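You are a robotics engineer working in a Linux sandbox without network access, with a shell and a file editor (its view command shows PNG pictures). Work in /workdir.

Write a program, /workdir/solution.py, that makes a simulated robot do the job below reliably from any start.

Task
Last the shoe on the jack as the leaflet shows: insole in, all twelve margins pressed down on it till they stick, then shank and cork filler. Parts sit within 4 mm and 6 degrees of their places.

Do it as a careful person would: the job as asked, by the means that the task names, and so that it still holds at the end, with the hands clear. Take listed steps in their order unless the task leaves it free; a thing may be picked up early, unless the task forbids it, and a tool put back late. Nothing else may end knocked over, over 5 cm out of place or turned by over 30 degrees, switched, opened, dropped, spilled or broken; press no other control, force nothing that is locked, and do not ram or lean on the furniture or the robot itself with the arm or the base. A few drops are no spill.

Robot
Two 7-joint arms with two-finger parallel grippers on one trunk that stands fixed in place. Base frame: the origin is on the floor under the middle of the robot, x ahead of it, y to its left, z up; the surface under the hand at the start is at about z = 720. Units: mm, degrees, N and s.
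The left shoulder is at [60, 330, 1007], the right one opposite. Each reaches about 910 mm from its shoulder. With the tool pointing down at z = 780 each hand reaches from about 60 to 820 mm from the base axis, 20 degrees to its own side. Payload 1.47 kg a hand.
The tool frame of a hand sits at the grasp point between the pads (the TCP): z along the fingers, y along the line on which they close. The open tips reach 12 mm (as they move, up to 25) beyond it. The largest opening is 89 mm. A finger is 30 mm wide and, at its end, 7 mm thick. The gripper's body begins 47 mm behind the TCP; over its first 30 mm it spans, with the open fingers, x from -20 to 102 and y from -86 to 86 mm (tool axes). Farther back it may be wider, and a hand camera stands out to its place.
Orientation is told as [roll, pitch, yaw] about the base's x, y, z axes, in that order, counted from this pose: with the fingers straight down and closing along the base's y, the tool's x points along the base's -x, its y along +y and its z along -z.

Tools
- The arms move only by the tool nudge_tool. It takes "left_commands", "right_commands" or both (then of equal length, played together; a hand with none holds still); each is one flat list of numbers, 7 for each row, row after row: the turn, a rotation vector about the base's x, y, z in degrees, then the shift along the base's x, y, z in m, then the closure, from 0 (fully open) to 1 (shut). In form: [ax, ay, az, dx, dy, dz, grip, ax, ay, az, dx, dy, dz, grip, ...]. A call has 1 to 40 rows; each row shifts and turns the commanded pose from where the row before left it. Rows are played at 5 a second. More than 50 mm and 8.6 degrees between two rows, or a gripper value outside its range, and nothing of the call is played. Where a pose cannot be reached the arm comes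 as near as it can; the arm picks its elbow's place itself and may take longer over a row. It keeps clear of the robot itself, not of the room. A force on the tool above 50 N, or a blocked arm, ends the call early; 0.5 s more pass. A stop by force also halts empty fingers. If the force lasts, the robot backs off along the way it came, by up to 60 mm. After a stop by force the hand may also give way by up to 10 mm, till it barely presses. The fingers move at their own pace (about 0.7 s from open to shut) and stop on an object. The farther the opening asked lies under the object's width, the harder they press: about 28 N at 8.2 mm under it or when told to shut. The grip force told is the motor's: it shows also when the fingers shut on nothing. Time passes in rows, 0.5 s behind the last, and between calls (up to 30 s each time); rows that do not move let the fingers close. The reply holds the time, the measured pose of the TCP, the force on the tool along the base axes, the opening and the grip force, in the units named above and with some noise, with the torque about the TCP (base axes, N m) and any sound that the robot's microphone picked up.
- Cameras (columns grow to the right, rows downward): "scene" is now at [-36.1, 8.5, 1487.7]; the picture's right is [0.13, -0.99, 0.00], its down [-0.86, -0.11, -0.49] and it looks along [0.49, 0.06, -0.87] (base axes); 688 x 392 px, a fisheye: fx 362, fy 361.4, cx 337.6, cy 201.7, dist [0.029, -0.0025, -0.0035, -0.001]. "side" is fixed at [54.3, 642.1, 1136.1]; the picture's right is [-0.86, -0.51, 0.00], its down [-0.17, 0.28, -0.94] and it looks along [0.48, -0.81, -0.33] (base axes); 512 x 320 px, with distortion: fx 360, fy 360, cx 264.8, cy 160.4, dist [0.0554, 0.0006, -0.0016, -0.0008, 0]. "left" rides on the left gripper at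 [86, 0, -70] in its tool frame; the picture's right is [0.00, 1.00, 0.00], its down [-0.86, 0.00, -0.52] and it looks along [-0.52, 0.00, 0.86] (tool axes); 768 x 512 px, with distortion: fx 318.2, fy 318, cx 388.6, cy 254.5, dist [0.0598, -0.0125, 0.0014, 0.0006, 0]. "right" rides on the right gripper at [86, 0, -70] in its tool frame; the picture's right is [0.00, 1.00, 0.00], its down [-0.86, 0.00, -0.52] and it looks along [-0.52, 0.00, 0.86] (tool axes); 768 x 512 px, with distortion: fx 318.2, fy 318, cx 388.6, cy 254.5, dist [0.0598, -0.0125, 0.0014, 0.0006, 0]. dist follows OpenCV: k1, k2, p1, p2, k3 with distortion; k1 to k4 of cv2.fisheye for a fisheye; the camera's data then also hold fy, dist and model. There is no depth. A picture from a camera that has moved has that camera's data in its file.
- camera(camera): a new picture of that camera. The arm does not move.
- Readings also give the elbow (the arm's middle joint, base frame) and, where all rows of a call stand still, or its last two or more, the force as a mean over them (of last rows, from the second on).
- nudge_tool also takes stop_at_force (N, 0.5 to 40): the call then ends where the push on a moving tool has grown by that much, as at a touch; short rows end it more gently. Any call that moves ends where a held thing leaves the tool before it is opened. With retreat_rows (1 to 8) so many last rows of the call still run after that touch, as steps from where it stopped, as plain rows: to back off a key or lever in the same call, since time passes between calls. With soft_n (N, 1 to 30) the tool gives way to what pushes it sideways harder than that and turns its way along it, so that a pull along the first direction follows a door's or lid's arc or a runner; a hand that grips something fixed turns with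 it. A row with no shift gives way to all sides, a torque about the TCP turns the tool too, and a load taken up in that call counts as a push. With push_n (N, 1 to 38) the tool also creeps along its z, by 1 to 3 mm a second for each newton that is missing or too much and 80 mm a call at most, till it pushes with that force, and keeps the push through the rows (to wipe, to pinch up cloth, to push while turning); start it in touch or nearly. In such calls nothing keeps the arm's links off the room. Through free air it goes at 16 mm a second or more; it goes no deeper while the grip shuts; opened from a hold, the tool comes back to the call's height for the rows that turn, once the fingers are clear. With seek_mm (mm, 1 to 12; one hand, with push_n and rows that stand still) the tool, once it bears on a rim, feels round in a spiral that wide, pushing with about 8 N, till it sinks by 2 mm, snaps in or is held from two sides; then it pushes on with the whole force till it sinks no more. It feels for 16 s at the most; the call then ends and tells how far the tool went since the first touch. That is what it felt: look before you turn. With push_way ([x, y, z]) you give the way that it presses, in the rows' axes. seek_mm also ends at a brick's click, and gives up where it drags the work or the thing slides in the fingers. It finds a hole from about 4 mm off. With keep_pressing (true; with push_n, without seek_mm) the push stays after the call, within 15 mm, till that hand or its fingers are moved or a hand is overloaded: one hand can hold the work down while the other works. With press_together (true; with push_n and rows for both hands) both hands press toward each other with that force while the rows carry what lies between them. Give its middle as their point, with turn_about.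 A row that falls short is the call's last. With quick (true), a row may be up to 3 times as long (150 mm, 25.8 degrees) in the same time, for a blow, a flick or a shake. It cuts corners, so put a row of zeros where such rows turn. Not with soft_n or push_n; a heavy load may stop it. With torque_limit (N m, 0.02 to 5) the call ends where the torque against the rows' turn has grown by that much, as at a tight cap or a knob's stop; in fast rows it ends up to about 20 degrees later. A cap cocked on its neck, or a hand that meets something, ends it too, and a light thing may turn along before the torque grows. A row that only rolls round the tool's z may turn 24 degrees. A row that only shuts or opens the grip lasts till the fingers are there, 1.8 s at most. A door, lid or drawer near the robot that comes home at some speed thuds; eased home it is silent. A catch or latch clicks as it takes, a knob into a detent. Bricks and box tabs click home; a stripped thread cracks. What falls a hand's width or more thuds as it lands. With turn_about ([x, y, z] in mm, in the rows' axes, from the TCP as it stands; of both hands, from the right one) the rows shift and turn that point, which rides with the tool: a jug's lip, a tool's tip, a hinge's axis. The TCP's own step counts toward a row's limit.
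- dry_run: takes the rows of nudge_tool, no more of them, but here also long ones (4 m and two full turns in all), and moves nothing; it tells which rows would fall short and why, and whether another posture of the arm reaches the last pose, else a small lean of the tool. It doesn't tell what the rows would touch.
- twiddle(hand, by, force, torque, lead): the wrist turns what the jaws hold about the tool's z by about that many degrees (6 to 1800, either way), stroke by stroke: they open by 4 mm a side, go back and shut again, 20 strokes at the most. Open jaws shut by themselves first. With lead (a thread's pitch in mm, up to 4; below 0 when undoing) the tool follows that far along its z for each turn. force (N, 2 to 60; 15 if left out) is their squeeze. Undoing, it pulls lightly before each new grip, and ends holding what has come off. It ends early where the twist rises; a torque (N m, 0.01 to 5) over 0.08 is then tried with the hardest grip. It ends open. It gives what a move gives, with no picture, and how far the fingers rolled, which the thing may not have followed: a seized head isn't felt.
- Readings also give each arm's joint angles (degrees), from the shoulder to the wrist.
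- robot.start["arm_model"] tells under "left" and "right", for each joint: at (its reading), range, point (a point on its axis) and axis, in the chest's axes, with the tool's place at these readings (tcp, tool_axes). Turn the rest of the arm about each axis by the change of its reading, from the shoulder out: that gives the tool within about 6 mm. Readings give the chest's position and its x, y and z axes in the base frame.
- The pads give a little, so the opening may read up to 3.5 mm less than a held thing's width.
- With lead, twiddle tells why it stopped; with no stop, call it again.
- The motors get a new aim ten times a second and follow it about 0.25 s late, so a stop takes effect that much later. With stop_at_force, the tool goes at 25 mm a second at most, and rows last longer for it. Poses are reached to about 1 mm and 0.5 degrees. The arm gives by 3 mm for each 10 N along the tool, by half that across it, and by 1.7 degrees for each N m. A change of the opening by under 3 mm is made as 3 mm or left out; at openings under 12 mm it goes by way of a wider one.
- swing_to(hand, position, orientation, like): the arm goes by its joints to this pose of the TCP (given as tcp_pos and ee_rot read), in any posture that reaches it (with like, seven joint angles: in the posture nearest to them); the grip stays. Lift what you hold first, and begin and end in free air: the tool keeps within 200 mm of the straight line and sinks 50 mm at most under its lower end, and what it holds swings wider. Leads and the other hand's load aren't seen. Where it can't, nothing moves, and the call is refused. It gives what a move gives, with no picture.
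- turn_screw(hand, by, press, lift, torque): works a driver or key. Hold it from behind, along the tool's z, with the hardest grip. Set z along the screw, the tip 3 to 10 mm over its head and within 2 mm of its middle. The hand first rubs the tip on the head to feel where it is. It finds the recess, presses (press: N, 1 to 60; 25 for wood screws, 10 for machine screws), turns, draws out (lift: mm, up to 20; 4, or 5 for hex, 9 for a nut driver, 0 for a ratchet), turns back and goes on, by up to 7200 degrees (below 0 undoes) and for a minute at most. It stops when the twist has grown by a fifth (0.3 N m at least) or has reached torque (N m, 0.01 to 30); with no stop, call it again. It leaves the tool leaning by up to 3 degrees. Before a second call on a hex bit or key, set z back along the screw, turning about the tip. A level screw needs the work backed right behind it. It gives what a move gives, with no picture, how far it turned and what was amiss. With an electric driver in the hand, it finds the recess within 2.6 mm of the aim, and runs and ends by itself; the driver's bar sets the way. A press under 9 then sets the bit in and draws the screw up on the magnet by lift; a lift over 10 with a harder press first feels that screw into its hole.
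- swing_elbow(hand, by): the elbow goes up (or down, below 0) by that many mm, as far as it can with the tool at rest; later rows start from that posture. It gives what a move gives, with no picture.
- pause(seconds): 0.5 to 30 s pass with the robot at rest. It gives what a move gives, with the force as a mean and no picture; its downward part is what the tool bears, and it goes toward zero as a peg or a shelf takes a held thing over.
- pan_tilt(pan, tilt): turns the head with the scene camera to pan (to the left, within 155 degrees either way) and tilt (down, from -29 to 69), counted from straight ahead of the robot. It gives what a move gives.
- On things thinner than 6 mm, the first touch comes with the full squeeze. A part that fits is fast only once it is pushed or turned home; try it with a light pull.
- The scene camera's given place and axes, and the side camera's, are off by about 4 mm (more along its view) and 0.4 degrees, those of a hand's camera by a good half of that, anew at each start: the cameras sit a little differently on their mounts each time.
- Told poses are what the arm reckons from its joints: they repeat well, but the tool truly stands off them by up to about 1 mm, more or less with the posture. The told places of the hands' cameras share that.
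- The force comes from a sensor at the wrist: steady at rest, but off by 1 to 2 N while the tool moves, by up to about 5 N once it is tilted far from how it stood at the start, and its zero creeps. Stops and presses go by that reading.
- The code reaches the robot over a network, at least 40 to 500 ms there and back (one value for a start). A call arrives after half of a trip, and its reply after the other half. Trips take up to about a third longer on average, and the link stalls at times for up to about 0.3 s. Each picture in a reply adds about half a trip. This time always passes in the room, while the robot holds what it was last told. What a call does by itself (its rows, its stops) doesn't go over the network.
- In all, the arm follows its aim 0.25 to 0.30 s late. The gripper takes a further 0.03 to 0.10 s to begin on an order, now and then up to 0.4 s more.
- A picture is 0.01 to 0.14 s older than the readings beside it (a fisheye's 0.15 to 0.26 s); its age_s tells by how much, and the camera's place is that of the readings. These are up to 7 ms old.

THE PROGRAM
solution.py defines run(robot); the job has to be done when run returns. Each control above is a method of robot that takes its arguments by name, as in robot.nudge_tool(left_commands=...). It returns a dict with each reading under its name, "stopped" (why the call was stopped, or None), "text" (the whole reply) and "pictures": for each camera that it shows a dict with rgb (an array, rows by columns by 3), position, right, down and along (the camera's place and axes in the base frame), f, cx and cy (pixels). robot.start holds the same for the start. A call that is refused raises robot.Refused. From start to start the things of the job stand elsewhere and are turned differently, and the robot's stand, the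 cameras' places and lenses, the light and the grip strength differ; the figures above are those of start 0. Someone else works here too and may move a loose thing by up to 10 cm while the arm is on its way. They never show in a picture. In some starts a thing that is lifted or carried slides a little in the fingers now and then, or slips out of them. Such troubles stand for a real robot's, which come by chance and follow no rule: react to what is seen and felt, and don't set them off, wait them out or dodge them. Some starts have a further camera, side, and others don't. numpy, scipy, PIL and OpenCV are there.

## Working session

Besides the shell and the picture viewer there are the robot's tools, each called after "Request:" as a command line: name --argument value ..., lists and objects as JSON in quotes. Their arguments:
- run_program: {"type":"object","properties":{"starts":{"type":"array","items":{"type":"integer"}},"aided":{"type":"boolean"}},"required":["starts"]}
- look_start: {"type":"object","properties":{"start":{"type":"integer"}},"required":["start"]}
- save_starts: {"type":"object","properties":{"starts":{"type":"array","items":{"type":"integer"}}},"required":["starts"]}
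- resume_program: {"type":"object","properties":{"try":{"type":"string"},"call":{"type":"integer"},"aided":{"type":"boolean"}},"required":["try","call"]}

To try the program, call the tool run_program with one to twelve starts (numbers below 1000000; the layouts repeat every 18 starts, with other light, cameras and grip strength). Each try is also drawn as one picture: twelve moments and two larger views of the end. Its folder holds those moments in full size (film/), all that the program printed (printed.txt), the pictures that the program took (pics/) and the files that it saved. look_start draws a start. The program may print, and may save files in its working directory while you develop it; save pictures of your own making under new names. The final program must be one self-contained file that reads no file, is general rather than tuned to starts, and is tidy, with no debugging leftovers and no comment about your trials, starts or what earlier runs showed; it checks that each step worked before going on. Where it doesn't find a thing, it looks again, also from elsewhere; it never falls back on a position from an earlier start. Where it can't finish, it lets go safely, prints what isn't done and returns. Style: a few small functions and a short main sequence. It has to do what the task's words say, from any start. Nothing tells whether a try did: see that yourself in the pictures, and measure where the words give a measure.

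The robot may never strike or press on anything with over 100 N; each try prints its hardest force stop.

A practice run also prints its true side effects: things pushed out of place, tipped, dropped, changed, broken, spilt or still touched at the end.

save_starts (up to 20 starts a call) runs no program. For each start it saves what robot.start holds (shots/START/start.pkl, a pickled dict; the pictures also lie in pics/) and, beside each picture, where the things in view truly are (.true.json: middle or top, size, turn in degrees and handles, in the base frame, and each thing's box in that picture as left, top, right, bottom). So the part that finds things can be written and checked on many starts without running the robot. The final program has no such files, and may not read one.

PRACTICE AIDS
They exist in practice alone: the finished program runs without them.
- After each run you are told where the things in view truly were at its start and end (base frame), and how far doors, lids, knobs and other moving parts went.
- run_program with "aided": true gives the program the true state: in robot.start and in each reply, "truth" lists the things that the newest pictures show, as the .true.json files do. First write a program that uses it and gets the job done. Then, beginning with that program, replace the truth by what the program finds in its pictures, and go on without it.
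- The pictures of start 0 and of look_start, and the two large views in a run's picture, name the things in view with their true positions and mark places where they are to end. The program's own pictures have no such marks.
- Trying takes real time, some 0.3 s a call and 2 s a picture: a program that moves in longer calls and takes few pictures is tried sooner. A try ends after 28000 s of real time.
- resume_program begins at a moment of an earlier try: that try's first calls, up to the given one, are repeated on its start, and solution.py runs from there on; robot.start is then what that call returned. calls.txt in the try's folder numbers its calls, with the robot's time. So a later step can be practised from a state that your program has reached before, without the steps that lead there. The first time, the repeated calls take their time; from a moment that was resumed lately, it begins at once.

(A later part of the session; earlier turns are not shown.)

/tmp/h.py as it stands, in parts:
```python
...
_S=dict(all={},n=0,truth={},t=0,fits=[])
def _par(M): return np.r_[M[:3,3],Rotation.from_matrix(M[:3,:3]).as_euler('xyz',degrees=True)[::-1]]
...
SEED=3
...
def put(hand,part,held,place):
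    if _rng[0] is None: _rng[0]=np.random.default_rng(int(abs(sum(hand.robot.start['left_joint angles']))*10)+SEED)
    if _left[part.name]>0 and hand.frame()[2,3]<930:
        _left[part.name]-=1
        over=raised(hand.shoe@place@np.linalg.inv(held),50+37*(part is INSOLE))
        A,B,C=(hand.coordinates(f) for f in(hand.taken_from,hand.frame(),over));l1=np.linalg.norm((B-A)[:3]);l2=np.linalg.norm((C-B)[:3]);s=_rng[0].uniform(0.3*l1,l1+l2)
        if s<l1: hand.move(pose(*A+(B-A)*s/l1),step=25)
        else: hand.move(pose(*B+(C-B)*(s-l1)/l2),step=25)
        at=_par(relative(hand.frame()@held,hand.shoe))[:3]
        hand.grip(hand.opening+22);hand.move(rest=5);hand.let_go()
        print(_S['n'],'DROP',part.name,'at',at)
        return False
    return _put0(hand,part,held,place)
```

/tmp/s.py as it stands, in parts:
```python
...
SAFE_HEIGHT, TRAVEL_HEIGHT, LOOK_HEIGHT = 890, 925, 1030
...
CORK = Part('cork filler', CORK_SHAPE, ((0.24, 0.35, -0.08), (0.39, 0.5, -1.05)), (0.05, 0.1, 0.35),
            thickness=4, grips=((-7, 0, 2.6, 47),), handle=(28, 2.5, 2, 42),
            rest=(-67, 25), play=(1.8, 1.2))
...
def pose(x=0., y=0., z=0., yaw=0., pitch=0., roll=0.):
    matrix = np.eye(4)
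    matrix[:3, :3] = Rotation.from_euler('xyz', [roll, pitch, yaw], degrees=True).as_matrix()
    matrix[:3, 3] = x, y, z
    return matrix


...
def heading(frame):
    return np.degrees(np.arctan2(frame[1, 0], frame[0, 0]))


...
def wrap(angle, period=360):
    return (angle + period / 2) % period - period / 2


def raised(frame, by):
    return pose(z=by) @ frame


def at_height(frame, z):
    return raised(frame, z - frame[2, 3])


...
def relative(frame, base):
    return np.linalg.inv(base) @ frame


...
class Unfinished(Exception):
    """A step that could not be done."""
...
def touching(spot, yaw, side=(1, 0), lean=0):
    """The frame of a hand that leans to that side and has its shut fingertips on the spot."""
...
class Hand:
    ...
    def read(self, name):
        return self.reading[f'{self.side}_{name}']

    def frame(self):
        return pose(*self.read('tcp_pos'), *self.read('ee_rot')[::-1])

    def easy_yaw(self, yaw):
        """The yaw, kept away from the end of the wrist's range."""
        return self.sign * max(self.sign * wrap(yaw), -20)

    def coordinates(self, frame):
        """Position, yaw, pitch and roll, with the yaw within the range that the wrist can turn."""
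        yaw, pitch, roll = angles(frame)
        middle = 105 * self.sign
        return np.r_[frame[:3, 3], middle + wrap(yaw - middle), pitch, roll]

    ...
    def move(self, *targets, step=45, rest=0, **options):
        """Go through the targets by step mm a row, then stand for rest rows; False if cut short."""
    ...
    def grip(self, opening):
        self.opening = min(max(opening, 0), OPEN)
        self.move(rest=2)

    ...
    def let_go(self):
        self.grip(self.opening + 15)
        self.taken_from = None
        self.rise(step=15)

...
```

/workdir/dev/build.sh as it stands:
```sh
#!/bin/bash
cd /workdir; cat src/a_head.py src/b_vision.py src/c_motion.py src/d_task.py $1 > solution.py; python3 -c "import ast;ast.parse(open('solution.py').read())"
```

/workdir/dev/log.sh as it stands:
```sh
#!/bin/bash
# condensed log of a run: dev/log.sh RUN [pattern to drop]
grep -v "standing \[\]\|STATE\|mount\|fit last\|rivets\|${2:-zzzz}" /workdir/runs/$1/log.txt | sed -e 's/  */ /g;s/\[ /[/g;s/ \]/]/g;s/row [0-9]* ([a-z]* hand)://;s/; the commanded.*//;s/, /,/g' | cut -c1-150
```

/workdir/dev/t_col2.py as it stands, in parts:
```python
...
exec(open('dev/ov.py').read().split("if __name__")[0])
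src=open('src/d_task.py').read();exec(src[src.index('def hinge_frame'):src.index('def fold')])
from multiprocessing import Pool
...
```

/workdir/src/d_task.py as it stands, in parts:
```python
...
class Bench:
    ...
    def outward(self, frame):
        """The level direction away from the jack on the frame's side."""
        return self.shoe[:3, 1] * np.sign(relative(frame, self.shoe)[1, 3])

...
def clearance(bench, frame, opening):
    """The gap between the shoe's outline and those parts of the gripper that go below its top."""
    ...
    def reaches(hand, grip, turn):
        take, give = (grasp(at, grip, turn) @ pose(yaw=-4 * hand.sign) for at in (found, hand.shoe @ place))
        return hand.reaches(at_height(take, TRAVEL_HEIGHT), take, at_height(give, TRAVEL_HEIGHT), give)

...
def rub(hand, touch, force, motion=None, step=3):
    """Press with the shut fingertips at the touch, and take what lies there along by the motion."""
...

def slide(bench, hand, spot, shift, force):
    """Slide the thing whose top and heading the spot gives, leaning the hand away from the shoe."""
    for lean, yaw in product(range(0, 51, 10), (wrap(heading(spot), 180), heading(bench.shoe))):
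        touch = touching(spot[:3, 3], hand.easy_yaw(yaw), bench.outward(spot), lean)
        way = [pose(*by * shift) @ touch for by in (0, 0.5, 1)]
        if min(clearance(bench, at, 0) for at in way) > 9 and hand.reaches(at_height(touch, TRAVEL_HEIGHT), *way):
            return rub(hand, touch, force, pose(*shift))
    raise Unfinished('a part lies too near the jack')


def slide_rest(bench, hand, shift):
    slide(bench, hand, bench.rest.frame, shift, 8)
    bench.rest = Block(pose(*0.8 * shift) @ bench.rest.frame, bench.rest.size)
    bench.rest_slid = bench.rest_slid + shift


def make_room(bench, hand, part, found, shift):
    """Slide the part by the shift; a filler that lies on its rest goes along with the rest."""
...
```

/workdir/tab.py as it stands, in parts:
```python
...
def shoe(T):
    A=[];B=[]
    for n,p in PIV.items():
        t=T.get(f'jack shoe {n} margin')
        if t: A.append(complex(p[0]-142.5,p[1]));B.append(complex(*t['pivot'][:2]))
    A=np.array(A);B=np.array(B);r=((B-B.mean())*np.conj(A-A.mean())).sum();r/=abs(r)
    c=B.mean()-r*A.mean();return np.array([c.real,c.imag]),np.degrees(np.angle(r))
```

Request:
run_program --starts '[11,5,10,13]' --aided true

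```text
start 11: the program ran to its end; ended at 1045 s after 504 calls; force stops 0; side effects: none; picture: runs/046_start11/film.png
truly, at the start (base frame, mm): riveted insole board middle [348.0, 202.0, 754.0], turned -26.0 degrees; wooden shank middle [333.0, -71.0, 752.0], turned -31.0 degrees; cork filler middle [459.0, -147.0, 752.0], turned -31.0 degrees; jack shoe inner waist margin middle [393.0, 58.0, 848.0], turned to 102.0 degrees (shut 0.0, open 102.0); jack shoe inner quarter margin middle [329.0, 59.0, 847.0], turned to 102.0 degrees (shut 0.0, open 102.0); jack shoe outer ball margin middle [464.0, -24.0, 848.0], turned to 102.0 degrees (shut 0.0, open 102.0); jack shoe outer waist margin middle [393.0, -15.0, 847.0], turned to 102.0 degrees (shut 0.0, open 102.0); jack shoe inner ball margin middle [462.0, 72.0, 849.0], turned to 102.0 degrees (shut 0.0, open 102.0); jack shoe inner heel corner margin middle [284.0, 56.0, 847.0], turned to 102.0 degrees (shut 0.0, open 102.0); jack shoe outer quarter margin middle [328.0, -11.0, 846.0], turned to 102.0 degrees (shut 0.0, open 102.0); jack shoe heel back margin middle [266.0, 25.0, 847.0], turned to 102.0 degrees (shut 0.0, open 102.0); jack shoe outer toe margin middle [525.0, -8.0, 847.0], turned to 102.0 degrees (shut 0.0, open 102.0); jack shoe outer heel corner margin middle [284.0, -5.0, 847.0], turned to 102.0 degrees (shut 0.0, open 102.0); jack shoe inner toe margin middle [525.0, 64.0, 847.0], turned to 102.0 degrees (shut 0.0, open 102.0); filler rest middle [402.0, -112.0, 735.0], turned -31.0 degrees; jack shoe toe tip margin middle [558.0, 28.0, 846.0], turned to 102.0 degrees (shut 0.0, open 102.0)
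truly, at the end (base frame, mm): riveted insole board middle [414.0, 23.0, 838.0], turned 0.0 degrees; wooden shank middle [357.0, -33.0, 731.0], turned -16.0 degrees; cork filler middle [540.0, -251.0, 752.0], turned -27.0 degrees; insole rest middle [352.0, 240.0, 735.0], turned -30.0 degrees; jack shoe inner quarter margin middle [328.0, 46.0, 839.0], turned to 0.5 degrees (shut 0.0, open 102.0); jack shoe inner heel corner margin middle [291.0, 43.0, 839.0], turned to 0.5 degrees (shut 0.0, open 102.0); filler rest middle [480.0, -221.0, 735.0], turned -26.0 degrees; jack shoe inner waist margin middle [394.0, 43.0, 839.0], turned to 0.5 degrees (shut 0.0, open 102.0); jack shoe inner ball margin middle [465.0, 57.0, 839.0], turned to 0.5 degrees (shut 0.0, open 102.0); jack shoe heel back margin middle [280.0, 25.0, 839.0], turned to 0.5 degrees (shut 0.0, open 102.0); jack shoe outer heel corner margin middle [291.0, 7.0, 839.0], turned to 0.5 degrees (shut 0.0, open 102.0); jack shoe outer quarter margin middle [329.0, 2.0, 839.0], turned to 0.5 degrees (shut 0.0, open 102.0); jack shoe inner toe margin middle [520.0, 52.0, 839.0], turned to 0.5 degrees (shut 0.0, open 102.0); jack shoe outer waist margin middle [394.0, -2.0, 839.0], turned to 0.5 degrees (shut 0.0, open 102.0); jack shoe outer ball margin middle [464.0, -9.0, 839.0], turned to 0.5 degrees (shut 0.0, open 102.0); lasted black shoe middle [515.0, 640.0, 786.0], turned -90.0 degrees
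truly, parts that move: jack shoe inner waist margin turns from 0 (shut) to 102 (open) degrees: 102 at the start, -0 to 125 on the way, 0.5 at the end; jack shoe inner quarter margin turns from 0 (shut) to 102 (open) degrees: 102 at the start, -0 to 102 on the way, 0.5 at the end; jack shoe outer ball margin turns from 0 (shut) to 102 (open) degrees: 102 at the start, -0 to 102 on the way, 0.5 at the end; jack shoe outer waist margin turns from 0 (shut) to 102 (open) degrees: 102 at the start, -0 to 103.4 on the way, 0.5 at the end; jack shoe inner ball margin turns from 0 (shut) to 102 (open) degrees: 102 at the start, -0 to 102 on the way, 0.5 at the end; jack shoe inner heel corner margin turns from 0 (shut) to 102 (open) degrees: 102 at the start, -0 to 102 on the way, 0.5 at the end; jack shoe outer quarter margin turns from 0 (shut) to 102 (open) degrees: 102 at the start, -0 to 102 on the way, 0.5 at the end; jack shoe heel back margin turns from 0 (shut) to 102 (open) degrees: 102 at the start, -0 to 102 on the way, 0.5 at the end
['Not done: shank, cork filler (the shank could not be picked up)\n']

start 5: the program ran to its end; ended at 574 s after 340 calls; force stops 0; side effects: none; picture: runs/046_start5/film.png
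truly, at the start (base frame, mm): riveted insole board middle [466.0, 224.0, 754.0], turned -22.0 degrees; wooden shank middle [323.0, 6.0, 752.0], turned -28.0 degrees; cork filler middle [452.0, -63.0, 752.0], turned -28.0 degrees; jack shoe inner waist margin middle [443.0, 108.0, 848.0], turned to 102.0 degrees (shut 0.0, open 102.0); jack shoe inner quarter margin middle [379.0, 109.0, 847.0], turned to 102.0 degrees (shut 0.0, open 102.0); jack shoe inner heel corner margin middle [334.0, 106.0, 847.0], turned to 102.0 degrees (shut 0.0, open 102.0); jack shoe inner ball margin middle [512.0, 122.0, 849.0], turned to 102.0 degrees (shut 0.0, open 102.0); jack shoe heel back margin middle [316.0, 75.0, 847.0], turned to 102.0 degrees (shut 0.0, open 102.0); jack shoe outer quarter margin middle [378.0, 39.0, 846.0], turned to 102.0 degrees (shut 0.0, open 102.0); jack shoe outer waist margin middle [443.0, 35.0, 847.0], turned to 102.0 degrees (shut 0.0, open 102.0); jack shoe outer heel corner margin middle [334.0, 45.0, 847.0], turned to 102.0 degrees (shut 0.0, open 102.0); jack shoe inner toe margin middle [575.0, 114.0, 847.0], turned to 102.0 degrees (shut 0.0, open 102.0); jack shoe outer ball margin middle [514.0, 26.0, 848.0], turned to 102.0 degrees (shut 0.0, open 102.0); jack shoe outer toe margin middle [575.0, 42.0, 847.0], turned to 102.0 degrees (shut 0.0, open 102.0); jack shoe toe tip margin middle [608.0, 78.0, 846.0], turned to 102.0 degrees (shut 0.0, open 102.0); insole rest middle [466.0, 225.0, 735.0], turned -22.0 degrees
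truly, at the end (base frame, mm): riveted insole board middle [462.0, 75.0, 838.0], turned -1.0 degrees; wooden shank middle [426.0, 73.0, 839.0], turned -1.0 degrees; cork filler middle [535.0, 76.0, 839.0], turned 1.0 degrees; jack shoe inner heel corner margin middle [341.0, 93.0, 839.0], turned to 0.5 degrees (shut 0.0, open 102.0); jack shoe inner quarter margin middle [378.0, 96.0, 839.0], turned to 0.5 degrees (shut 0.0, open 102.0); jack shoe heel back margin middle [330.0, 75.0, 839.0], turned to 0.5 degrees (shut 0.0, open 102.0); jack shoe inner waist margin middle [444.0, 93.0, 839.0], turned to 0.5 degrees (shut 0.0, open 102.0); jack shoe outer heel corner margin middle [341.0, 57.0, 839.0], turned to 0.5 degrees (shut 0.0, open 102.0); jack shoe outer quarter margin middle [379.0, 52.0, 839.0], turned to 0.5 degrees (shut 0.0, open 102.0); insole rest middle [466.0, 225.0, 735.0], turned -22.0 degrees; jack shoe inner ball margin middle [515.0, 107.0, 839.0], turned to 0.5 degrees (shut 0.0, open 102.0); jack shoe outer waist margin middle [444.0, 48.0, 839.0], turned to 0.5 degrees (shut 0.0, open 102.0); jack shoe inner toe margin middle [570.0, 102.0, 839.0], turned to 0.5 degrees (shut 0.0, open 102.0); jack shoe outer ball margin middle [514.0, 41.0, 839.0], turned to 0.5 degrees (shut 0.0, open 102.0); jack shoe toe tip margin middle [596.0, 78.0, 839.0], turned to 0.5 degrees (shut 0.0, open 102.0); jack shoe outer toe margin middle [570.0, 53.0, 839.0], turned to 0.5 degrees (shut 0.0, open 102.0)
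truly, parts that move: jack shoe inner waist margin turns from 0 (shut) to 102 (open) degrees: 102 at the start, -0 to 108.2 on the way, 0.5 at the end; jack shoe inner quarter margin turns from 0 (shut) to 102 (open) degrees: 102 at the start, -0 to 102 on the way, 0.5 at the end; jack shoe inner heel corner margin turns from 0 (shut) to 102 (open) degrees: 102 at the start, -0 to 102 on the way, 0.5 at the end; jack shoe inner ball margin turns from 0 (shut) to 102 (open) degrees: 102 at the start, -0 to 102 on the way, 0.5 at the end; jack shoe heel back margin turns from 0 (shut) to 102 (open) degrees: 102 at the start, -0 to 102 on the way, 0.5 at the end; jack shoe outer quarter margin turns from 0 (shut) to 102 (open) degrees: 102 at the start, -0 to 102 on the way, 0.5 at the end; jack shoe outer waist margin turns from 0 (shut) to 102 (open) degrees: 102 at the start, -0 to 107.7 on the way, 0.5 at the end; jack shoe outer heel corner margin turns from 0 (shut) to 102 (open) degrees: 102 at the start, -0 to 102 on the way, 0.5 at the end
[]

start 10: the program ran to its end; ended at 506 s after 325 calls; force stops 0; side effects: none; picture: runs/046_start10/film.png
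truly, at the start (base frame, mm): riveted insole board middle [437.0, 177.0, 754.0], turned 14.0 degrees; wooden shank middle [395.0, -124.0, 752.0], turned -19.0 degrees; cork filler middle [533.0, -173.0, 752.0], turned -19.0 degrees; jack shoe outer waist margin middle [443.0, -15.0, 847.0], turned to 102.0 degrees (shut 0.0, open 102.0); jack shoe outer quarter margin middle [378.0, -11.0, 846.0], turned to 102.0 degrees (shut 0.0, open 102.0); jack shoe outer ball margin middle [514.0, -24.0, 848.0], turned to 102.0 degrees (shut 0.0, open 102.0); jack shoe outer heel corner margin middle [334.0, -5.0, 847.0], turned to 102.0 degrees (shut 0.0, open 102.0); jack shoe inner quarter margin middle [379.0, 59.0, 847.0], turned to 102.0 degrees (shut 0.0, open 102.0); jack shoe inner heel corner margin middle [334.0, 56.0, 847.0], turned to 102.0 degrees (shut 0.0, open 102.0); jack shoe outer toe margin middle [575.0, -8.0, 847.0], turned to 102.0 degrees (shut 0.0, open 102.0); jack shoe inner waist margin middle [443.0, 58.0, 848.0], turned to 102.0 degrees (shut 0.0, open 102.0); jack shoe heel back margin middle [316.0, 25.0, 847.0], turned to 102.0 degrees (shut 0.0, open 102.0); filler rest middle [470.0, -150.0, 735.0], turned -19.0 degrees; jack shoe inner ball margin middle [512.0, 72.0, 849.0], turned to 102.0 degrees (shut 0.0, open 102.0); jack shoe toe tip margin middle [608.0, 28.0, 846.0], turned to 102.0 degrees (shut 0.0, open 102.0); jack shoe inner toe margin middle [575.0, 64.0, 847.0], turned to 102.0 degrees (shut 0.0, open 102.0)
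truly, at the end (base frame, mm): riveted insole board middle [462.0, 26.0, 838.0], turned 0.0 degrees; wooden shank middle [425.0, 24.0, 839.0], turned 0.0 degrees; cork filler middle [536.0, 24.0, 839.0], turned 0.0 degrees; jack shoe inner heel corner margin middle [341.0, 43.0, 839.0], turned to 0.5 degrees (shut 0.0, open 102.0); jack shoe inner quarter margin middle [378.0, 46.0, 839.0], turned to 0.6 degrees (shut 0.0, open 102.0); insole rest middle [437.0, 177.0, 735.0], turned 14.0 degrees; filler rest middle [471.0, -190.0, 735.0], turned -21.0 degrees; jack shoe heel back margin middle [330.0, 25.0, 839.0], turned to 0.5 degrees (shut 0.0, open 102.0); jack shoe inner waist margin middle [444.0, 43.0, 839.0], turned to 0.5 degrees (shut 0.0, open 102.0); jack shoe outer heel corner margin middle [341.0, 7.0, 839.0], turned to 0.5 degrees (shut 0.0, open 102.0); jack shoe inner ball margin middle [515.0, 57.0, 839.0], turned to 0.5 degrees (shut 0.0, open 102.0); jack shoe outer quarter margin middle [379.0, 2.0, 839.0], turned to 0.5 degrees (shut 0.0, open 102.0); jack shoe outer waist margin middle [444.0, -2.0, 839.0], turned to 0.5 degrees (shut 0.0, open 102.0); jack shoe inner toe margin middle [570.0, 52.0, 839.0], turned to 0.6 degrees (shut 0.0, open 102.0); jack shoe outer ball margin middle [514.0, -9.0, 839.0], turned to 0.5 degrees (shut 0.0, open 102.0)
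truly, parts that move: jack shoe outer waist margin turns from 0 (shut) to 102 (open) degrees: 102 at the start, -0 to 114.8 on the way, 0.5 at the end; jack shoe outer quarter margin turns from 0 (shut) to 102 (open) degrees: 102 at the start, -0 to 102 on the way, 0.5 at the end; jack shoe outer ball margin turns from 0 (shut) to 102 (open) degrees: 102 at the start, -0 to 102 on the way, 0.5 at the end; jack shoe outer heel corner margin turns from 0 (shut) to 102 (open) degrees: 102 at the start, -0 to 102 on the way, 0.5 at the end; jack shoe inner quarter margin turns from 0 (shut) to 102 (open) degrees: 102 at the start, -0 to 102 on the way, 0.6 at the end; jack shoe inner heel corner margin turns from 0 (shut) to 102 (open) degrees: 102 at the start, -0 to 102 on the way, 0.5 at the end; jack shoe outer toe margin turns from 0 (shut) to 102 (open) degrees: 102 at the start, -0 to 102 on the way, 0.6 at the end; jack shoe inner waist margin turns from 0 (shut) to 102 (open) degrees: 102 at the start, -0 to 119 on the way, 0.5 at the end
[]

start 13: the program ran to its end; ended at 569 s after 321 calls; force stops 0; side effects: none; picture: runs/046_start13/film.png
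truly, at the start (base frame, mm): riveted insole board middle [372.0, 64.0, 754.0], turned -3.0 degrees; wooden shank middle [262.0, -201.0, 752.0], turned -6.0 degrees; cork filler middle [408.0, -217.0, 752.0], turned -6.0 degrees; jack shoe inner toe margin middle [525.0, 14.0, 847.0], turned to 102.0 degrees (shut 0.0, open 102.0); jack shoe inner ball margin middle [462.0, 22.0, 849.0], turned to 102.0 degrees (shut 0.0, open 102.0); jack shoe toe tip margin middle [558.0, -22.0, 846.0], turned to 102.0 degrees (shut 0.0, open 102.0); jack shoe outer toe margin middle [525.0, -58.0, 847.0], turned to 102.0 degrees (shut 0.0, open 102.0); jack shoe outer ball margin middle [464.0, -74.0, 848.0], turned to 102.0 degrees (shut 0.0, open 102.0); jack shoe inner waist margin middle [393.0, 8.0, 848.0], turned to 102.0 degrees (shut 0.0, open 102.0); jack shoe outer waist margin middle [393.0, -65.0, 847.0], turned to 102.0 degrees (shut 0.0, open 102.0); jack shoe inner quarter margin middle [329.0, 9.0, 847.0], turned to 102.0 degrees (shut 0.0, open 102.0); jack shoe outer quarter margin middle [328.0, -61.0, 846.0], turned to 102.0 degrees (shut 0.0, open 102.0); jack shoe inner heel corner margin middle [284.0, 6.0, 847.0], turned to 102.0 degrees (shut 0.0, open 102.0); jack shoe outer heel corner margin middle [284.0, -55.0, 847.0], turned to 102.0 degrees (shut 0.0, open 102.0); jack shoe heel back margin middle [266.0, -25.0, 847.0], turned to 102.0 degrees (shut 0.0, open 102.0); lasting leaflet middle [738.0, 17.0, 853.0], turned -89.0 degrees
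truly, at the end (base frame, mm): riveted insole board middle [412.0, -24.0, 838.0], turned 1.0 degrees; wooden shank middle [375.0, -27.0, 839.0], turned 0.0 degrees; cork filler middle [485.0, -26.0, 839.0], turned -1.0 degrees; filler rest middle [343.0, -250.0, 735.0], turned -9.0 degrees; jack shoe outer quarter margin middle [329.0, -48.0, 839.0], turned to 0.5 degrees (shut 0.0, open 102.0); jack shoe outer waist margin middle [394.0, -52.0, 839.0], turned to 0.5 degrees (shut 0.0, open 102.0); jack shoe outer heel corner margin middle [291.0, -43.0, 839.0], turned to 0.6 degrees (shut 0.0, open 102.0); jack shoe outer ball margin middle [464.0, -59.0, 839.0], turned to 0.5 degrees (shut 0.0, open 102.0); jack shoe heel back margin middle [280.0, -25.0, 839.0], turned to 0.5 degrees (shut 0.0, open 102.0); lasted black shoe middle [515.0, 590.0, 786.0], turned -90.0 degrees; jack shoe inner heel corner margin middle [291.0, -7.0, 839.0], turned to 0.5 degrees (shut 0.0, open 102.0); jack shoe inner quarter margin middle [328.0, -4.0, 839.0], turned to 0.5 degrees (shut 0.0, open 102.0); jack shoe inner waist margin middle [394.0, -7.0, 839.0], turned to 0.5 degrees (shut 0.0, open 102.0); jack shoe outer toe margin middle [520.0, -47.0, 839.0], turned to 0.5 degrees (shut 0.0, open 102.0); jack shoe inner ball margin middle [465.0, 7.0, 839.0], turned to 0.5 degrees (shut 0.0, open 102.0); soling cradle middle [515.0, 590.0, 754.0], turned -90.0 degrees
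truly, parts that move: jack shoe inner toe margin turns from 0 (shut) to 102 (open) degrees: 102 at the start, -0 to 102 on the way, 0.5 at the end; jack shoe inner ball margin turns from 0 (shut) to 102 (open) degrees: 102 at the start, -0 to 102 on the way, 0.5 at the end; jack shoe toe tip margin turns from 0 (shut) to 102 (open) degrees: 102 at the start, -0 to 102 on the way, 0.6 at the end; jack shoe outer toe margin turns from 0 (shut) to 102 (open) degrees: 102 at the start, -0 to 102 on the way, 0.5 at the end; jack shoe outer ball margin turns from 0 (shut) to 102 (open) degrees: 102 at the start, -0 to 102 on the way, 0.5 at the end; jack shoe inner waist margin turns from 0 (shut) to 102 (open) degrees: 102 at the start, -0 to 102 on the way, 0.5 at the end; jack shoe outer waist margin turns from 0 (shut) to 102 (open) degrees: 102 at the start, -0 to 102 on the way, 0.5 at the end; jack shoe inner quarter margin turns from 0 (shut) to 102 (open) degrees: 102 at the start, -0 to 102 on the way, 0.5 at the end
[]
```

```bash
cd /workdir; bash dev/log.sh 046_start11 "fit " | sed -n '/DROP shank/,$p' | cut -c1-125 | head -40; ls runs/046_start11/pics | tail -4; python3 - <<'EOF'
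import cv2,glob
P=sorted(glob.glob('/workdir/runs/046_start11/pics/*right.png'))
a=cv2.imread(P[-1]);b=cv2.imread(P[-2])
import numpy as np
cv2.imwrite('/tmp/a.png',np.hstack([cv2.rotate(x,cv2.ROTATE_180)[100:,100:668] for x in (b,a)]))
EOF
```

```text
220 DROP shank at [-66.4 -73.6 71.6]
226 recognise shank up [356.1 -36.1 734. -19.2 8.6 11.7] shares 0.99 0.00 1 true [357.0,-35.0,731.0] yaw -19.0 tilt 21
228 plan NONE [-57. -60.7 -100. -19. 8.6 11.7]
 232 t 398.7 right [401.9,-120.5,766.2] [0.0,0.1,-30.8] F [0.2,-0.2,0.5] w 0.0  touch 
 233 t 401.5 right [401.9,-120.5,766.1] [0.0,0.1,-30.8] F [-2.9,-2.0,8.2] w 0.0 
 234 t 405.1 right [403.9,-149.7,766.3] [0.6,0.0,-30.6] F [0.7,4.9,7.9] w 0.0 
235 rub [401.6 -120.6 765. -30.7 0. 0.] 8 [-0.1 -34. -0. 0. 0. 0.]
241 recognise shank up [356.3 -35.7 733.3 -19.2 8.2 10.7] shares 1.00 0.00 1 true [357.0,-35.0,731.0] yaw -19.0 tilt 21
242 plan right 0 0 shift [35. -45.] at [-56.9 -60.3 -19.] clear -28.4 
 246 t 429.8 right [344.6,-43.3,757.7] [38.4,12.1,-15.1] F [0.1,-0.4,0.7] w 0.0  touch 
 247 t 432.6 right [344.5,-43.2,757.5] [38.5,12.0,-15.0] F [-0.5,-1.0,3.4] w 0.0 
 248 t 437.8 right [378.7,-88.8,747.7] [38.3,12.0,-15.2] F [-0.6,0.7,1.6] w 0.0 
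249 rub [344.4 -42.9 759.8 -15. 12.1 38.4] 3 [34.8 -45.1 0. 0. 0. 0.]
255 recognise shank up [356.6 -35.3 731.6 -19.3 8. 11.1] shares 1.00 0.00 1 true [357.0,-35.0,731.0] yaw -19.0 tilt 21
256 plan right 0 0 shift [35. -45.] at [-56.5 -59.9 -19.] clear -28.6 
 260 t 463.4 right [344.5,-41.9,758.2] [38.3,12.0,-15.1] F [-0.2,-0.4,0.3] w 0.0  touch 
 261 t 466.2 right [344.6,-41.9,758.0] [38.4,11.9,-15.1] F [-0.6,-1.1,3.4] w 0.0 
 262 t 471.4 right [378.6,-88.0,745.5] [38.2,12.0,-15.2] F [0.1,-0.8,0.9] w 0.0 
263 rub [344.7 -42.5 758.2 -15. 12.1 38.4] 3 [34.8 -45.1 0. 0. 0. 0.]
269 recognise shank up [356.7 -35.7 732.6 -19.1 8. 10.8] shares 1.00 0.00 1 true [357.0,-35.0,731.0] yaw -19.0 tilt 21
270 plan right 0 0 shift [35. -45.] at [-56.4 -60.3 -18.9] clear -28.5 
 274 t 497.2 right [345.0,-42.6,757.9] [38.4,12.1,-14.8] F [0.0,-0.8,0.8] w 0.0  touch 
 275 t 500.0 right [345.0,-42.6,757.7] [38.5,12.0,-14.8] F [-0.8,-1.2,3.2] w 0.0 
 276 t 505.2 right [379.7,-89.6,745.5] [38.3,12.0,-15.0] F [0.1,-0.4,1.5] w 0.0 
277 rub [344.8 -42.9 759.1 -14.9 12. 38.4] 3 [34.8 -45.1 0. 0. 0. 0.]
283 recognise shank up [356.7 -35.6 732.9 -19. 8.3 11.5] shares 1.00 0.00 1 true [357.0,-35.0,731.0] yaw -19.0 tilt 21
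284 plan right 0 0 shift [35. -45.] at [-56.4 -60.2 -18.7] clear -28.4 
 288 t 530.0 right [344.2,-42.2,758.2] [38.6,11.8,-15.0] F [0.1,-0.7,0.4] w 0.0  touch 
 289 t 532.8 right [344.2,-42.2,758.0] [38.7,11.7,-14.9] F [-0.3,-1.0,2.9] w 0.0 
 290 t 538.0 right [378.8,-89.7,745.4] [38.3,11.8,-15.1] F [-0.4,-1.6,1.8] w 0.0 
291 rub [344.8 -42.8 759.3 -14.8 11.9 38.5] 3 [34.8 -45.1 0. 0. 0. 0.]
297 recognise shank up [356.8 -35.5 732. -19. 8. 11.3] shares 1.00 0.00 1 true [357.0,-35.0,731.0] yaw -19.0 tilt 21
298 plan right 0 0 shift [35. -45.] at [-56.3 -60.2 -18.7] clear -28.6 
 302 t 563.6 right [344.9,-43.1,757.8] [38.6,11.9,-15.0] F [0.0,-0.6,0.6] w 0.0  touch 
 303 t 566.4 right [344.8,-43.1,757.6] [38.6,11.8,-15.0] F [-0.5,-0.8,3.1] w 0.0 
 304 t 571.6 right [379.4,-90.1,745.3] [38.3,11.7,-15.0] F [-0.6,-1.5,3.4] w 0.0 
305 rub [344.9 -42.8 758.5 -14.8 11.9 38.5] 3 [34.8 -45.1 0. 0. 0. 0.]
311 recognise shank up [356.4 -35.7 733.8 -18.7 8.6 11.7] shares 1.00 0.00 1 true [357.0,-35.0,731.0] yaw -19.0 tilt 22
312 plan right 0 0 shift [35. -45.] at [-56.7 -60.4 -18.4] clear -28.2 
 316 t 597.4 right [344.0,-42.3,757.9] [38.4,11.4,-14.5] F [0.1,-0.4,0.5] w 0.0  touch 
547_right.json
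547_right.png
559_scene.json
559_scene.png
```

View /tmp/a.png

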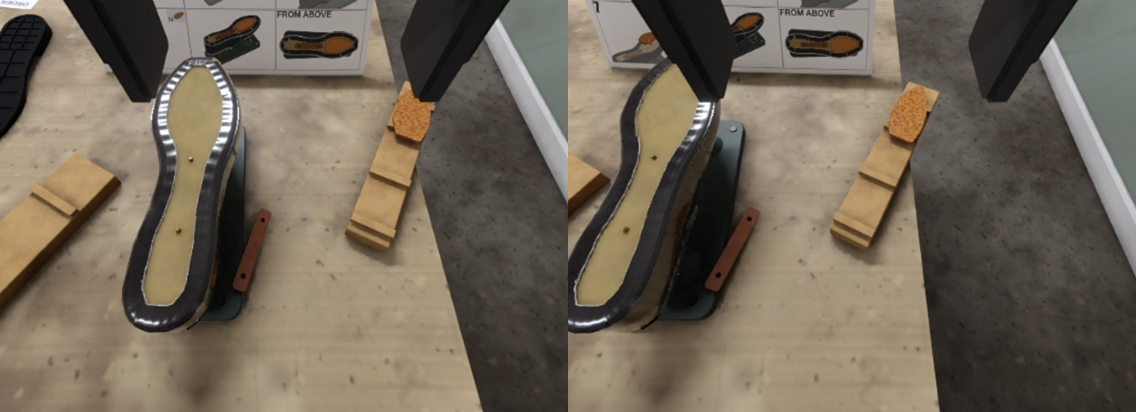

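```bash
cd /workdir; ls dev; python3 - <<'EOF'
p='src/d_task.py';s=open(p).read()
old=s[s.index('def slide(bench'):s.index('def slide_rest(')]
new='''def slide(bench, hand, spot, shift, force):
    """Slide the thing whose top and heading the spot gives, leaning the hand away from the shoe.

    A hand that has to lean far is turned crosswise, so that its knuckles stay above the rest.
    """
    lengthwise = product((0, 10, 20), (wrap(heading(spot), 180), heading(bench.shoe)))
    crosswise = product((25, 32, 40), [heading(bench.shoe) + 90 * hand.sign])
    for lean, yaw in (*lengthwise, *crosswise):
        touch = touching(spot[:3, 3], hand.easy_yaw(yaw), bench.outward(spot), lean)
        way = [pose(*by * shift) @ touch for by in (0, 0.5, 1)]
        clear = min(clearance(bench, at, 0) for at in way) > 9
        if clear and hand.reaches(at_height(touch, TRAVEL_HEIGHT), *way):
            return rub(hand, touch, force, pose(*shift))
    raise Unfinished('a part lies too near the jack')


'''
open(p,'w').write(s.replace(old,new))
EOF
grep -l resume dev/*; grep -h " rub " runs/04[0-2]*/log.txt | awk '{$1="";print}' | tr -d '[]' | awk '$4<800{print int($6), int($7)}' | sort | uniq -c
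```

```text
bdrop.sh
big.py
build.sh
clear.py
col.py
drop.py
end.py
fing.pkl
fing.py
fing2.py
hook.py
kin.py
late.py
lib0.py
log.sh
mk.sh
mont.py
moved.py
outl.pkl
outl.py
ov.py
refit.py
slide.py
sum.sh
t_col.py
t_col2.py
t_fit.py
t_plan.py
t_refit.py
t_refit2.py
t_search.py
tlib.py
vis.py
      2 0 -10
     18 0 0
```

```bash
cd /workdir; cat > dev/valley.py <<'EOF'

# ---- simulated drops of the fillers into the gap between rest and jack
_put0=put;_rng=[None];_left={'insole':0,'shank':1,'cork filler':1}
def put(hand,part,held,place):
    if _rng[0] is None: _rng[0]=np.random.default_rng(int(abs(sum(hand.robot.start['left_joint angles']))*10)+SEED)
    if _left[part.name]>0 and hand.frame()[2,3]<930:
        _left[part.name]-=1
        over=raised(hand.shoe@place@np.linalg.inv(held),50)
        B,C=(hand.coordinates(f) for f in(hand.frame(),over));v=relative(hand.frame()@held,hand.shoe)[1,3]
        want=-_rng[0].uniform(50,80)-12*(part is CORK)
        hand.move(pose(*C+(B-C)*want/v),step=25)
        at=_par(relative(hand.frame()@held,hand.shoe))[:3]
        hand.grip(hand.opening+22);hand.move(rest=5);hand.let_go()
        print(_S['n'],'DROP',part.name,'at',at)
        return False
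    return _put0(hand,part,held,place)
EOF
(cat dev/hook.py; echo SEED=0; cat dev/valley.py) > /tmp/h.py; bash dev/build.sh /tmp/h.py
```

```text
(no output)
```

Request:
run_program --starts '[11,9,6]' --aided true

```text
start 11: the program ran to its end; ended at 684 s after 388 calls; force stops 0; side effects: none; picture: runs/047_start11/film.png
truly, at the start (base frame, mm): riveted insole board middle [348.0, 202.0, 754.0], turned -26.0 degrees; wooden shank middle [333.0, -71.0, 752.0], turned -31.0 degrees; cork filler middle [459.0, -147.0, 752.0], turned -31.0 degrees; jack shoe inner waist margin middle [393.0, 58.0, 848.0], turned to 102.0 degrees (shut 0.0, open 102.0); jack shoe inner quarter margin middle [329.0, 59.0, 847.0], turned to 102.0 degrees (shut 0.0, open 102.0); jack shoe outer ball margin middle [464.0, -24.0, 848.0], turned to 102.0 degrees (shut 0.0, open 102.0); jack shoe outer waist margin middle [393.0, -15.0, 847.0], turned to 102.0 degrees (shut 0.0, open 102.0); jack shoe inner ball margin middle [462.0, 72.0, 849.0], turned to 102.0 degrees (shut 0.0, open 102.0); jack shoe inner heel corner margin middle [284.0, 56.0, 847.0], turned to 102.0 degrees (shut 0.0, open 102.0); jack shoe outer quarter margin middle [328.0, -11.0, 846.0], turned to 102.0 degrees (shut 0.0, open 102.0); jack shoe heel back margin middle [266.0, 25.0, 847.0], turned to 102.0 degrees (shut 0.0, open 102.0); jack shoe outer toe margin middle [525.0, -8.0, 847.0], turned to 102.0 degrees (shut 0.0, open 102.0); jack shoe outer heel corner margin middle [284.0, -5.0, 847.0], turned to 102.0 degrees (shut 0.0, open 102.0); jack shoe inner toe margin middle [525.0, 64.0, 847.0], turned to 102.0 degrees (shut 0.0, open 102.0); filler rest middle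 [402.0, -112.0, 735.0], turned -31.0 degrees; jack shoe toe tip margin middle [558.0, 28.0, 846.0], turned to 102.0 degrees (shut 0.0, open 102.0)
truly, at the end (base frame, mm): riveted insole board middle [413.0, 25.0, 838.0], turned -1.0 degrees; wooden shank middle [375.0, 23.0, 839.0], turned -1.0 degrees; cork filler middle [485.0, 25.0, 839.0], turned -1.0 degrees; insole rest middle [348.0, 201.0, 735.0], turned -26.0 degrees; jack shoe inner quarter margin middle [328.0, 46.0, 839.0], turned to 0.5 degrees (shut 0.0, open 102.0); jack shoe inner heel corner margin middle [291.0, 43.0, 839.0], turned to 0.5 degrees (shut 0.0, open 102.0); jack shoe inner waist margin middle [394.0, 43.0, 839.0], turned to 0.5 degrees (shut 0.0, open 102.0); jack shoe inner ball margin middle [465.0, 57.0, 839.0], turned to 0.5 degrees (shut 0.0, open 102.0); filler rest middle [404.0, -147.0, 735.0], turned -33.0 degrees; jack shoe heel back margin middle [280.0, 25.0, 839.0], turned to 0.5 degrees (shut 0.0, open 102.0); jack shoe outer heel corner margin middle [291.0, 7.0, 839.0], turned to 0.5 degrees (shut 0.0, open 102.0); jack shoe outer quarter margin middle [329.0, 2.0, 839.0], turned to 0.5 degrees (shut 0.0, open 102.0); jack shoe inner toe margin middle [520.0, 52.0, 839.0], turned to 0.5 degrees (shut 0.0, open 102.0); jack shoe outer waist margin middle [394.0, -2.0, 839.0], turned to 0.5 degrees (shut 0.0, open 102.0); jack shoe outer ball margin middle [464.0, -9.0, 839.0], turned to 0.5 degrees (shut 0.0, open 102.0); lasted black shoe middle [515.0, 640.0, 786.0], turned -90.0 degrees
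truly, parts that move: jack shoe inner waist margin turns from 0 (shut) to 102 (open) degrees: 102 at the start, -0 to 114.6 on the way, 0.5 at the end; jack shoe inner quarter margin turns from 0 (shut) to 102 (open) degrees: 102 at the start, -0 to 102 on the way, 0.5 at the end; jack shoe outer ball margin turns from 0 (shut) to 102 (open) degrees: 102 at the start, -0 to 102 on the way, 0.5 at the end; jack shoe outer waist margin turns from 0 (shut) to 102 (open) degrees: 102 at the start, -0 to 114.3 on the way, 0.5 at the end; jack shoe inner ball margin turns from 0 (shut) to 102 (open) degrees: 102 at the start, -0 to 102 on the way, 0.5 at the end; jack shoe inner heel corner margin turns from 0 (shut) to 102 (open) degrees: 102 at the start, -0 to 102 on the way, 0.5 at the end; jack shoe outer quarter margin turns from 0 (shut) to 102 (open) degrees: 102 at the start, -0 to 102 on the way, 0.5 at the end; jack shoe heel back margin turns from 0 (shut) to 102 (open) degrees: 102 at the start, -0 to 102 on the way, 0.5 at the end
[]

start 9: the program ran to its end; ended at 956 s after 513 calls; force stops 0; side effects: none; picture: runs/047_start9/film.png
truly, at the start (base frame, mm): riveted insole board middle [591.0, 155.0, 754.0], turned -25.0 degrees; wooden shank middle [511.0, -79.0, 752.0], turned -33.0 degrees; cork filler middle [635.0, -160.0, 752.0], turned -33.0 degrees; jack shoe inner quarter margin middle [479.0, 60.0, 847.0], turned to 102.0 degrees (shut 0.0, open 102.0); jack shoe inner heel corner margin middle [434.0, 56.0, 847.0], turned to 102.0 degrees (shut 0.0, open 102.0); jack shoe inner waist margin middle [543.0, 58.0, 848.0], turned to 102.0 degrees (shut 0.0, open 102.0); jack shoe heel back margin middle [416.0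, 25.0, 847.0], turned to 102.0 degrees (shut 0.0, open 102.0); jack shoe inner ball margin middle [612.0, 72.0, 849.0], turned to 102.0 degrees (shut 0.0, open 102.0); jack shoe outer heel corner margin middle [434.0, -5.0, 847.0], turned to 102.0 degrees (shut 0.0, open 102.0); jack shoe outer quarter margin middle [478.0, -11.0, 846.0], turned to 102.0 degrees (shut 0.0, open 102.0); jack shoe outer waist margin middle [543.0, -15.0, 847.0], turned to 102.0 degrees (shut 0.0, open 102.0); jack shoe inner toe margin middle [675.0, 64.0, 847.0], turned to 102.0 degrees (shut 0.0, open 102.0); jack shoe outer ball margin middle [614.0, -24.0, 848.0], turned to 102.0 degrees (shut 0.0, open 102.0); insole rest middle [591.0, 156.0, 735.0], turned -25.0 degrees; jack shoe outer toe margin middle [675.0, -8.0, 847.0], turned to 102.0 degrees (shut 0.0, open 102.0); jack shoe toe tip margin middle [708.0, 28.0, 846.0], turned to 102.0 degrees (shut 0.0, open 102.0)
truly, at the end (base frame, mm): riveted insole board middle [561.0, 25.0, 838.0], turned -1.0 degrees; wooden shank middle [523.0, 22.0, 839.0], turned -1.0 degrees; cork filler middle [635.0, 23.0, 839.0], turned 0.0 degrees; jack shoe inner heel corner margin middle [441.0, 43.0, 839.0], turned to 0.5 degrees (shut 0.0, open 102.0); jack shoe inner quarter margin middle [478.0, 46.0, 839.0], turned to 0.5 degrees (shut 0.0, open 102.0); jack shoe heel back margin middle [430.0, 25.0, 839.0], turned to 0.5 degrees (shut 0.0, open 102.0); jack shoe outer heel corner margin middle [441.0, 7.0, 839.0], turned to 0.5 degrees (shut 0.0, open 102.0); jack shoe inner waist margin middle [544.0, 43.0, 839.0], turned to 0.5 degrees (shut 0.0, open 102.0); jack shoe outer quarter margin middle [479.0, 2.0, 839.0], turned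 to 0.5 degrees (shut 0.0, open 102.0)
truly, parts that move: jack shoe inner quarter margin turns from 0 (shut) to 102 (open) degrees: 102 at the start, -0 to 102 on the way, 0.5 at the end; jack shoe inner heel corner margin turns from 0 (shut) to 102 (open) degrees: 102 at the start, -0 to 102 on the way, 0.5 at the end; jack shoe inner waist margin turns from 0 (shut) to 102 (open) degrees: 102 at the start, -0 to 115.6 on the way, 0.5 at the end; jack shoe heel back margin turns from 0 (shut) to 102 (open) degrees: 102 at the start, -0 to 102 on the way, 0.5 at the end; jack shoe inner ball margin turns from 0 (shut) to 102 (open) degrees: 102 at the start, -0 to 102 on the way, 0.5 at the end; jack shoe outer heel corner margin turns from 0 (shut) to 102 (open) degrees: 102 at the start, -0 to 102 on the way, 0.5 at the end; jack shoe outer quarter margin turns from 0 (shut) to 102 (open) degrees: 102 at the start, -0 to 102 on the way, 0.5 at the end; jack shoe outer waist margin turns from 0 (shut) to 102 (open) degrees: 102 at the start, -0 to 115.1 on the way, 0.5 at the end
[]

start 6: the program ran to its end; ended at 880 s after 474 calls; force stops 0; side effects: none; picture: runs/047_start6/film.png
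truly, at the start (base frame, mm): riveted insole board middle [417.0, 139.0, 754.0], turned -27.0 degrees; wooden shank middle [350.0, -152.0, 752.0], turned 4.0 degrees; cork filler middle [496.0, -141.0, 752.0], turned 4.0 degrees; jack shoe inner ball margin middle [462.0, 22.0, 849.0], turned to 102.0 degrees (shut 0.0, open 102.0); jack shoe inner waist margin middle [393.0, 8.0, 848.0], turned to 102.0 degrees (shut 0.0, open 102.0); jack shoe inner toe margin middle [525.0, 14.0, 847.0], turned to 102.0 degrees (shut 0.0, open 102.0); jack shoe inner quarter margin middle [329.0, 9.0, 847.0], turned to 102.0 degrees (shut 0.0, open 102.0); jack shoe toe tip margin middle [558.0, -22.0, 846.0], turned to 102.0 degrees (shut 0.0, open 102.0); jack shoe outer ball margin middle [464.0, -74.0, 848.0], turned to 102.0 degrees (shut 0.0, open 102.0); jack shoe outer waist margin middle [393.0, -65.0, 847.0], turned to 102.0 degrees (shut 0.0, open 102.0); jack shoe outer toe margin middle [525.0, -58.0, 847.0], turned to 102.0 degrees (shut 0.0, open 102.0); jack shoe inner heel corner margin middle [284.0, 6.0, 847.0], turned to 102.0 degrees (shut 0.0, open 102.0); jack shoe outer quarter margin middle [328.0, -61.0, 846.0], turned to 102.0 degrees (shut 0.0, open 102.0); jack shoe heel back margin middle [266.0, -25.0, 847.0], turned to 102.0 degrees (shut 0.0, open 102.0); jack shoe outer heel corner margin middle [284.0, -55.0, 847.0], turned to 102.0 degrees (shut 0.0, open 102.0); insole rest middle [418.0, 139.0, 735.0], turned -27.0 degrees
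truly, at the end (base frame, mm): riveted insole board middle [413.0, -25.0, 838.0], turned 0.0 degrees; wooden shank middle [376.0, -27.0, 839.0], turned 0.0 degrees; cork filler middle [485.0, -24.0, 839.0], turned 0.0 degrees; jack shoe outer quarter margin middle [329.0, -48.0, 839.0], turned to 0.5 degrees (shut 0.0, open 102.0); jack shoe outer waist margin middle [394.0, -52.0, 839.0], turned to 0.5 degrees (shut 0.0, open 102.0); filler rest middle [432.0, -189.0, 735.0], turned 1.0 degrees; jack shoe outer heel corner margin middle [291.0, -43.0, 839.0], turned to 0.5 degrees (shut 0.0, open 102.0); jack shoe outer ball margin middle [464.0, -59.0, 839.0], turned to 0.5 degrees (shut 0.0, open 102.0); jack shoe heel back margin middle [280.0, -25.0, 839.0], turned to 0.5 degrees (shut 0.0, open 102.0); insole rest middle [418.0, 139.0, 735.0], turned -27.0 degrees; lasted black shoe middle [515.0, 590.0, 786.0], turned -90.0 degrees; jack shoe inner heel corner margin middle [291.0, -7.0, 839.0], turned to 0.5 degrees (shut 0.0, open 102.0); jack shoe inner quarter margin middle [328.0, -4.0, 839.0], turned to 0.6 degrees (shut 0.0, open 102.0); jack shoe inner waist margin middle [394.0, -7.0, 839.0], turned to 0.5 degrees (shut 0.0, open 102.0); jack shoe outer toe margin middle [520.0, -47.0, 839.0], turned to 0.5 degrees (shut 0.0, open 102.0); jack shoe inner ball margin middle [465.0, 7.0, 839.0], turned to 0.5 degrees (shut 0.0, open 102.0)
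truly, parts that move: jack shoe inner ball margin turns from 0 (shut) to 102 (open) degrees: 102 at the start, -0 to 102 on the way, 0.5 at the end; jack shoe inner waist margin turns from 0 (shut) to 102 (open) degrees: 102 at the start, -0 to 115.2 on the way, 0.5 at the end; jack shoe inner toe margin turns from 0 (shut) to 102 (open) degrees: 102 at the start, -0 to 102 on the way, 0.5 at the end; jack shoe inner quarter margin turns from 0 (shut) to 102 (open) degrees: 102 at the start, -0 to 102 on the way, 0.6 at the end; jack shoe toe tip margin turns from 0 (shut) to 102 (open) degrees: 102 at the start, -0 to 102 on the way, 0.5 at the end; jack shoe outer ball margin turns from 0 (shut) to 102 (open) degrees: 102 at the start, -0 to 102 on the way, 0.5 at the end; jack shoe outer waist margin turns from 0 (shut) to 102 (open) degrees: 102 at the start, -0 to 117.2 on the way, 0.5 at the end; jack shoe outer toe margin turns from 0 (shut) to 102 (open) degrees: 102 at the start, -0 to 102 on the way, 0.5 at the end
[]
```

```bash
cd /workdir && ls && cat dev/build.sh && wc -l src/*.py && awk 'length>108 {print FILENAME": "FNR": "length}' src/*.py
```

```text
dev
pics
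runs
shots
solution.py
src
src_v1
src_v2
src_v3
src_v4
src_v6
start0
tab.py
#!/bin/bash
cd /workdir; cat src/a_head.py src/b_vision.py src/c_motion.py src/d_task.py $1 > solution.py; python3 -c "import ast;ast.parse(open('solution.py').read())"
   83 src/a_head.py
  235 src/b_vision.py
  150 src/c_motion.py
  534 src/d_task.py
 1002 total
src/a_head.py: 74: 109
src/c_motion.py: 130: 110
src/d_task.py: 83: 112
src/d_task.py: 144: 116
src/d_task.py: 176: 111
src/d_task.py: 178: 109
src/d_task.py: 353: 110
```

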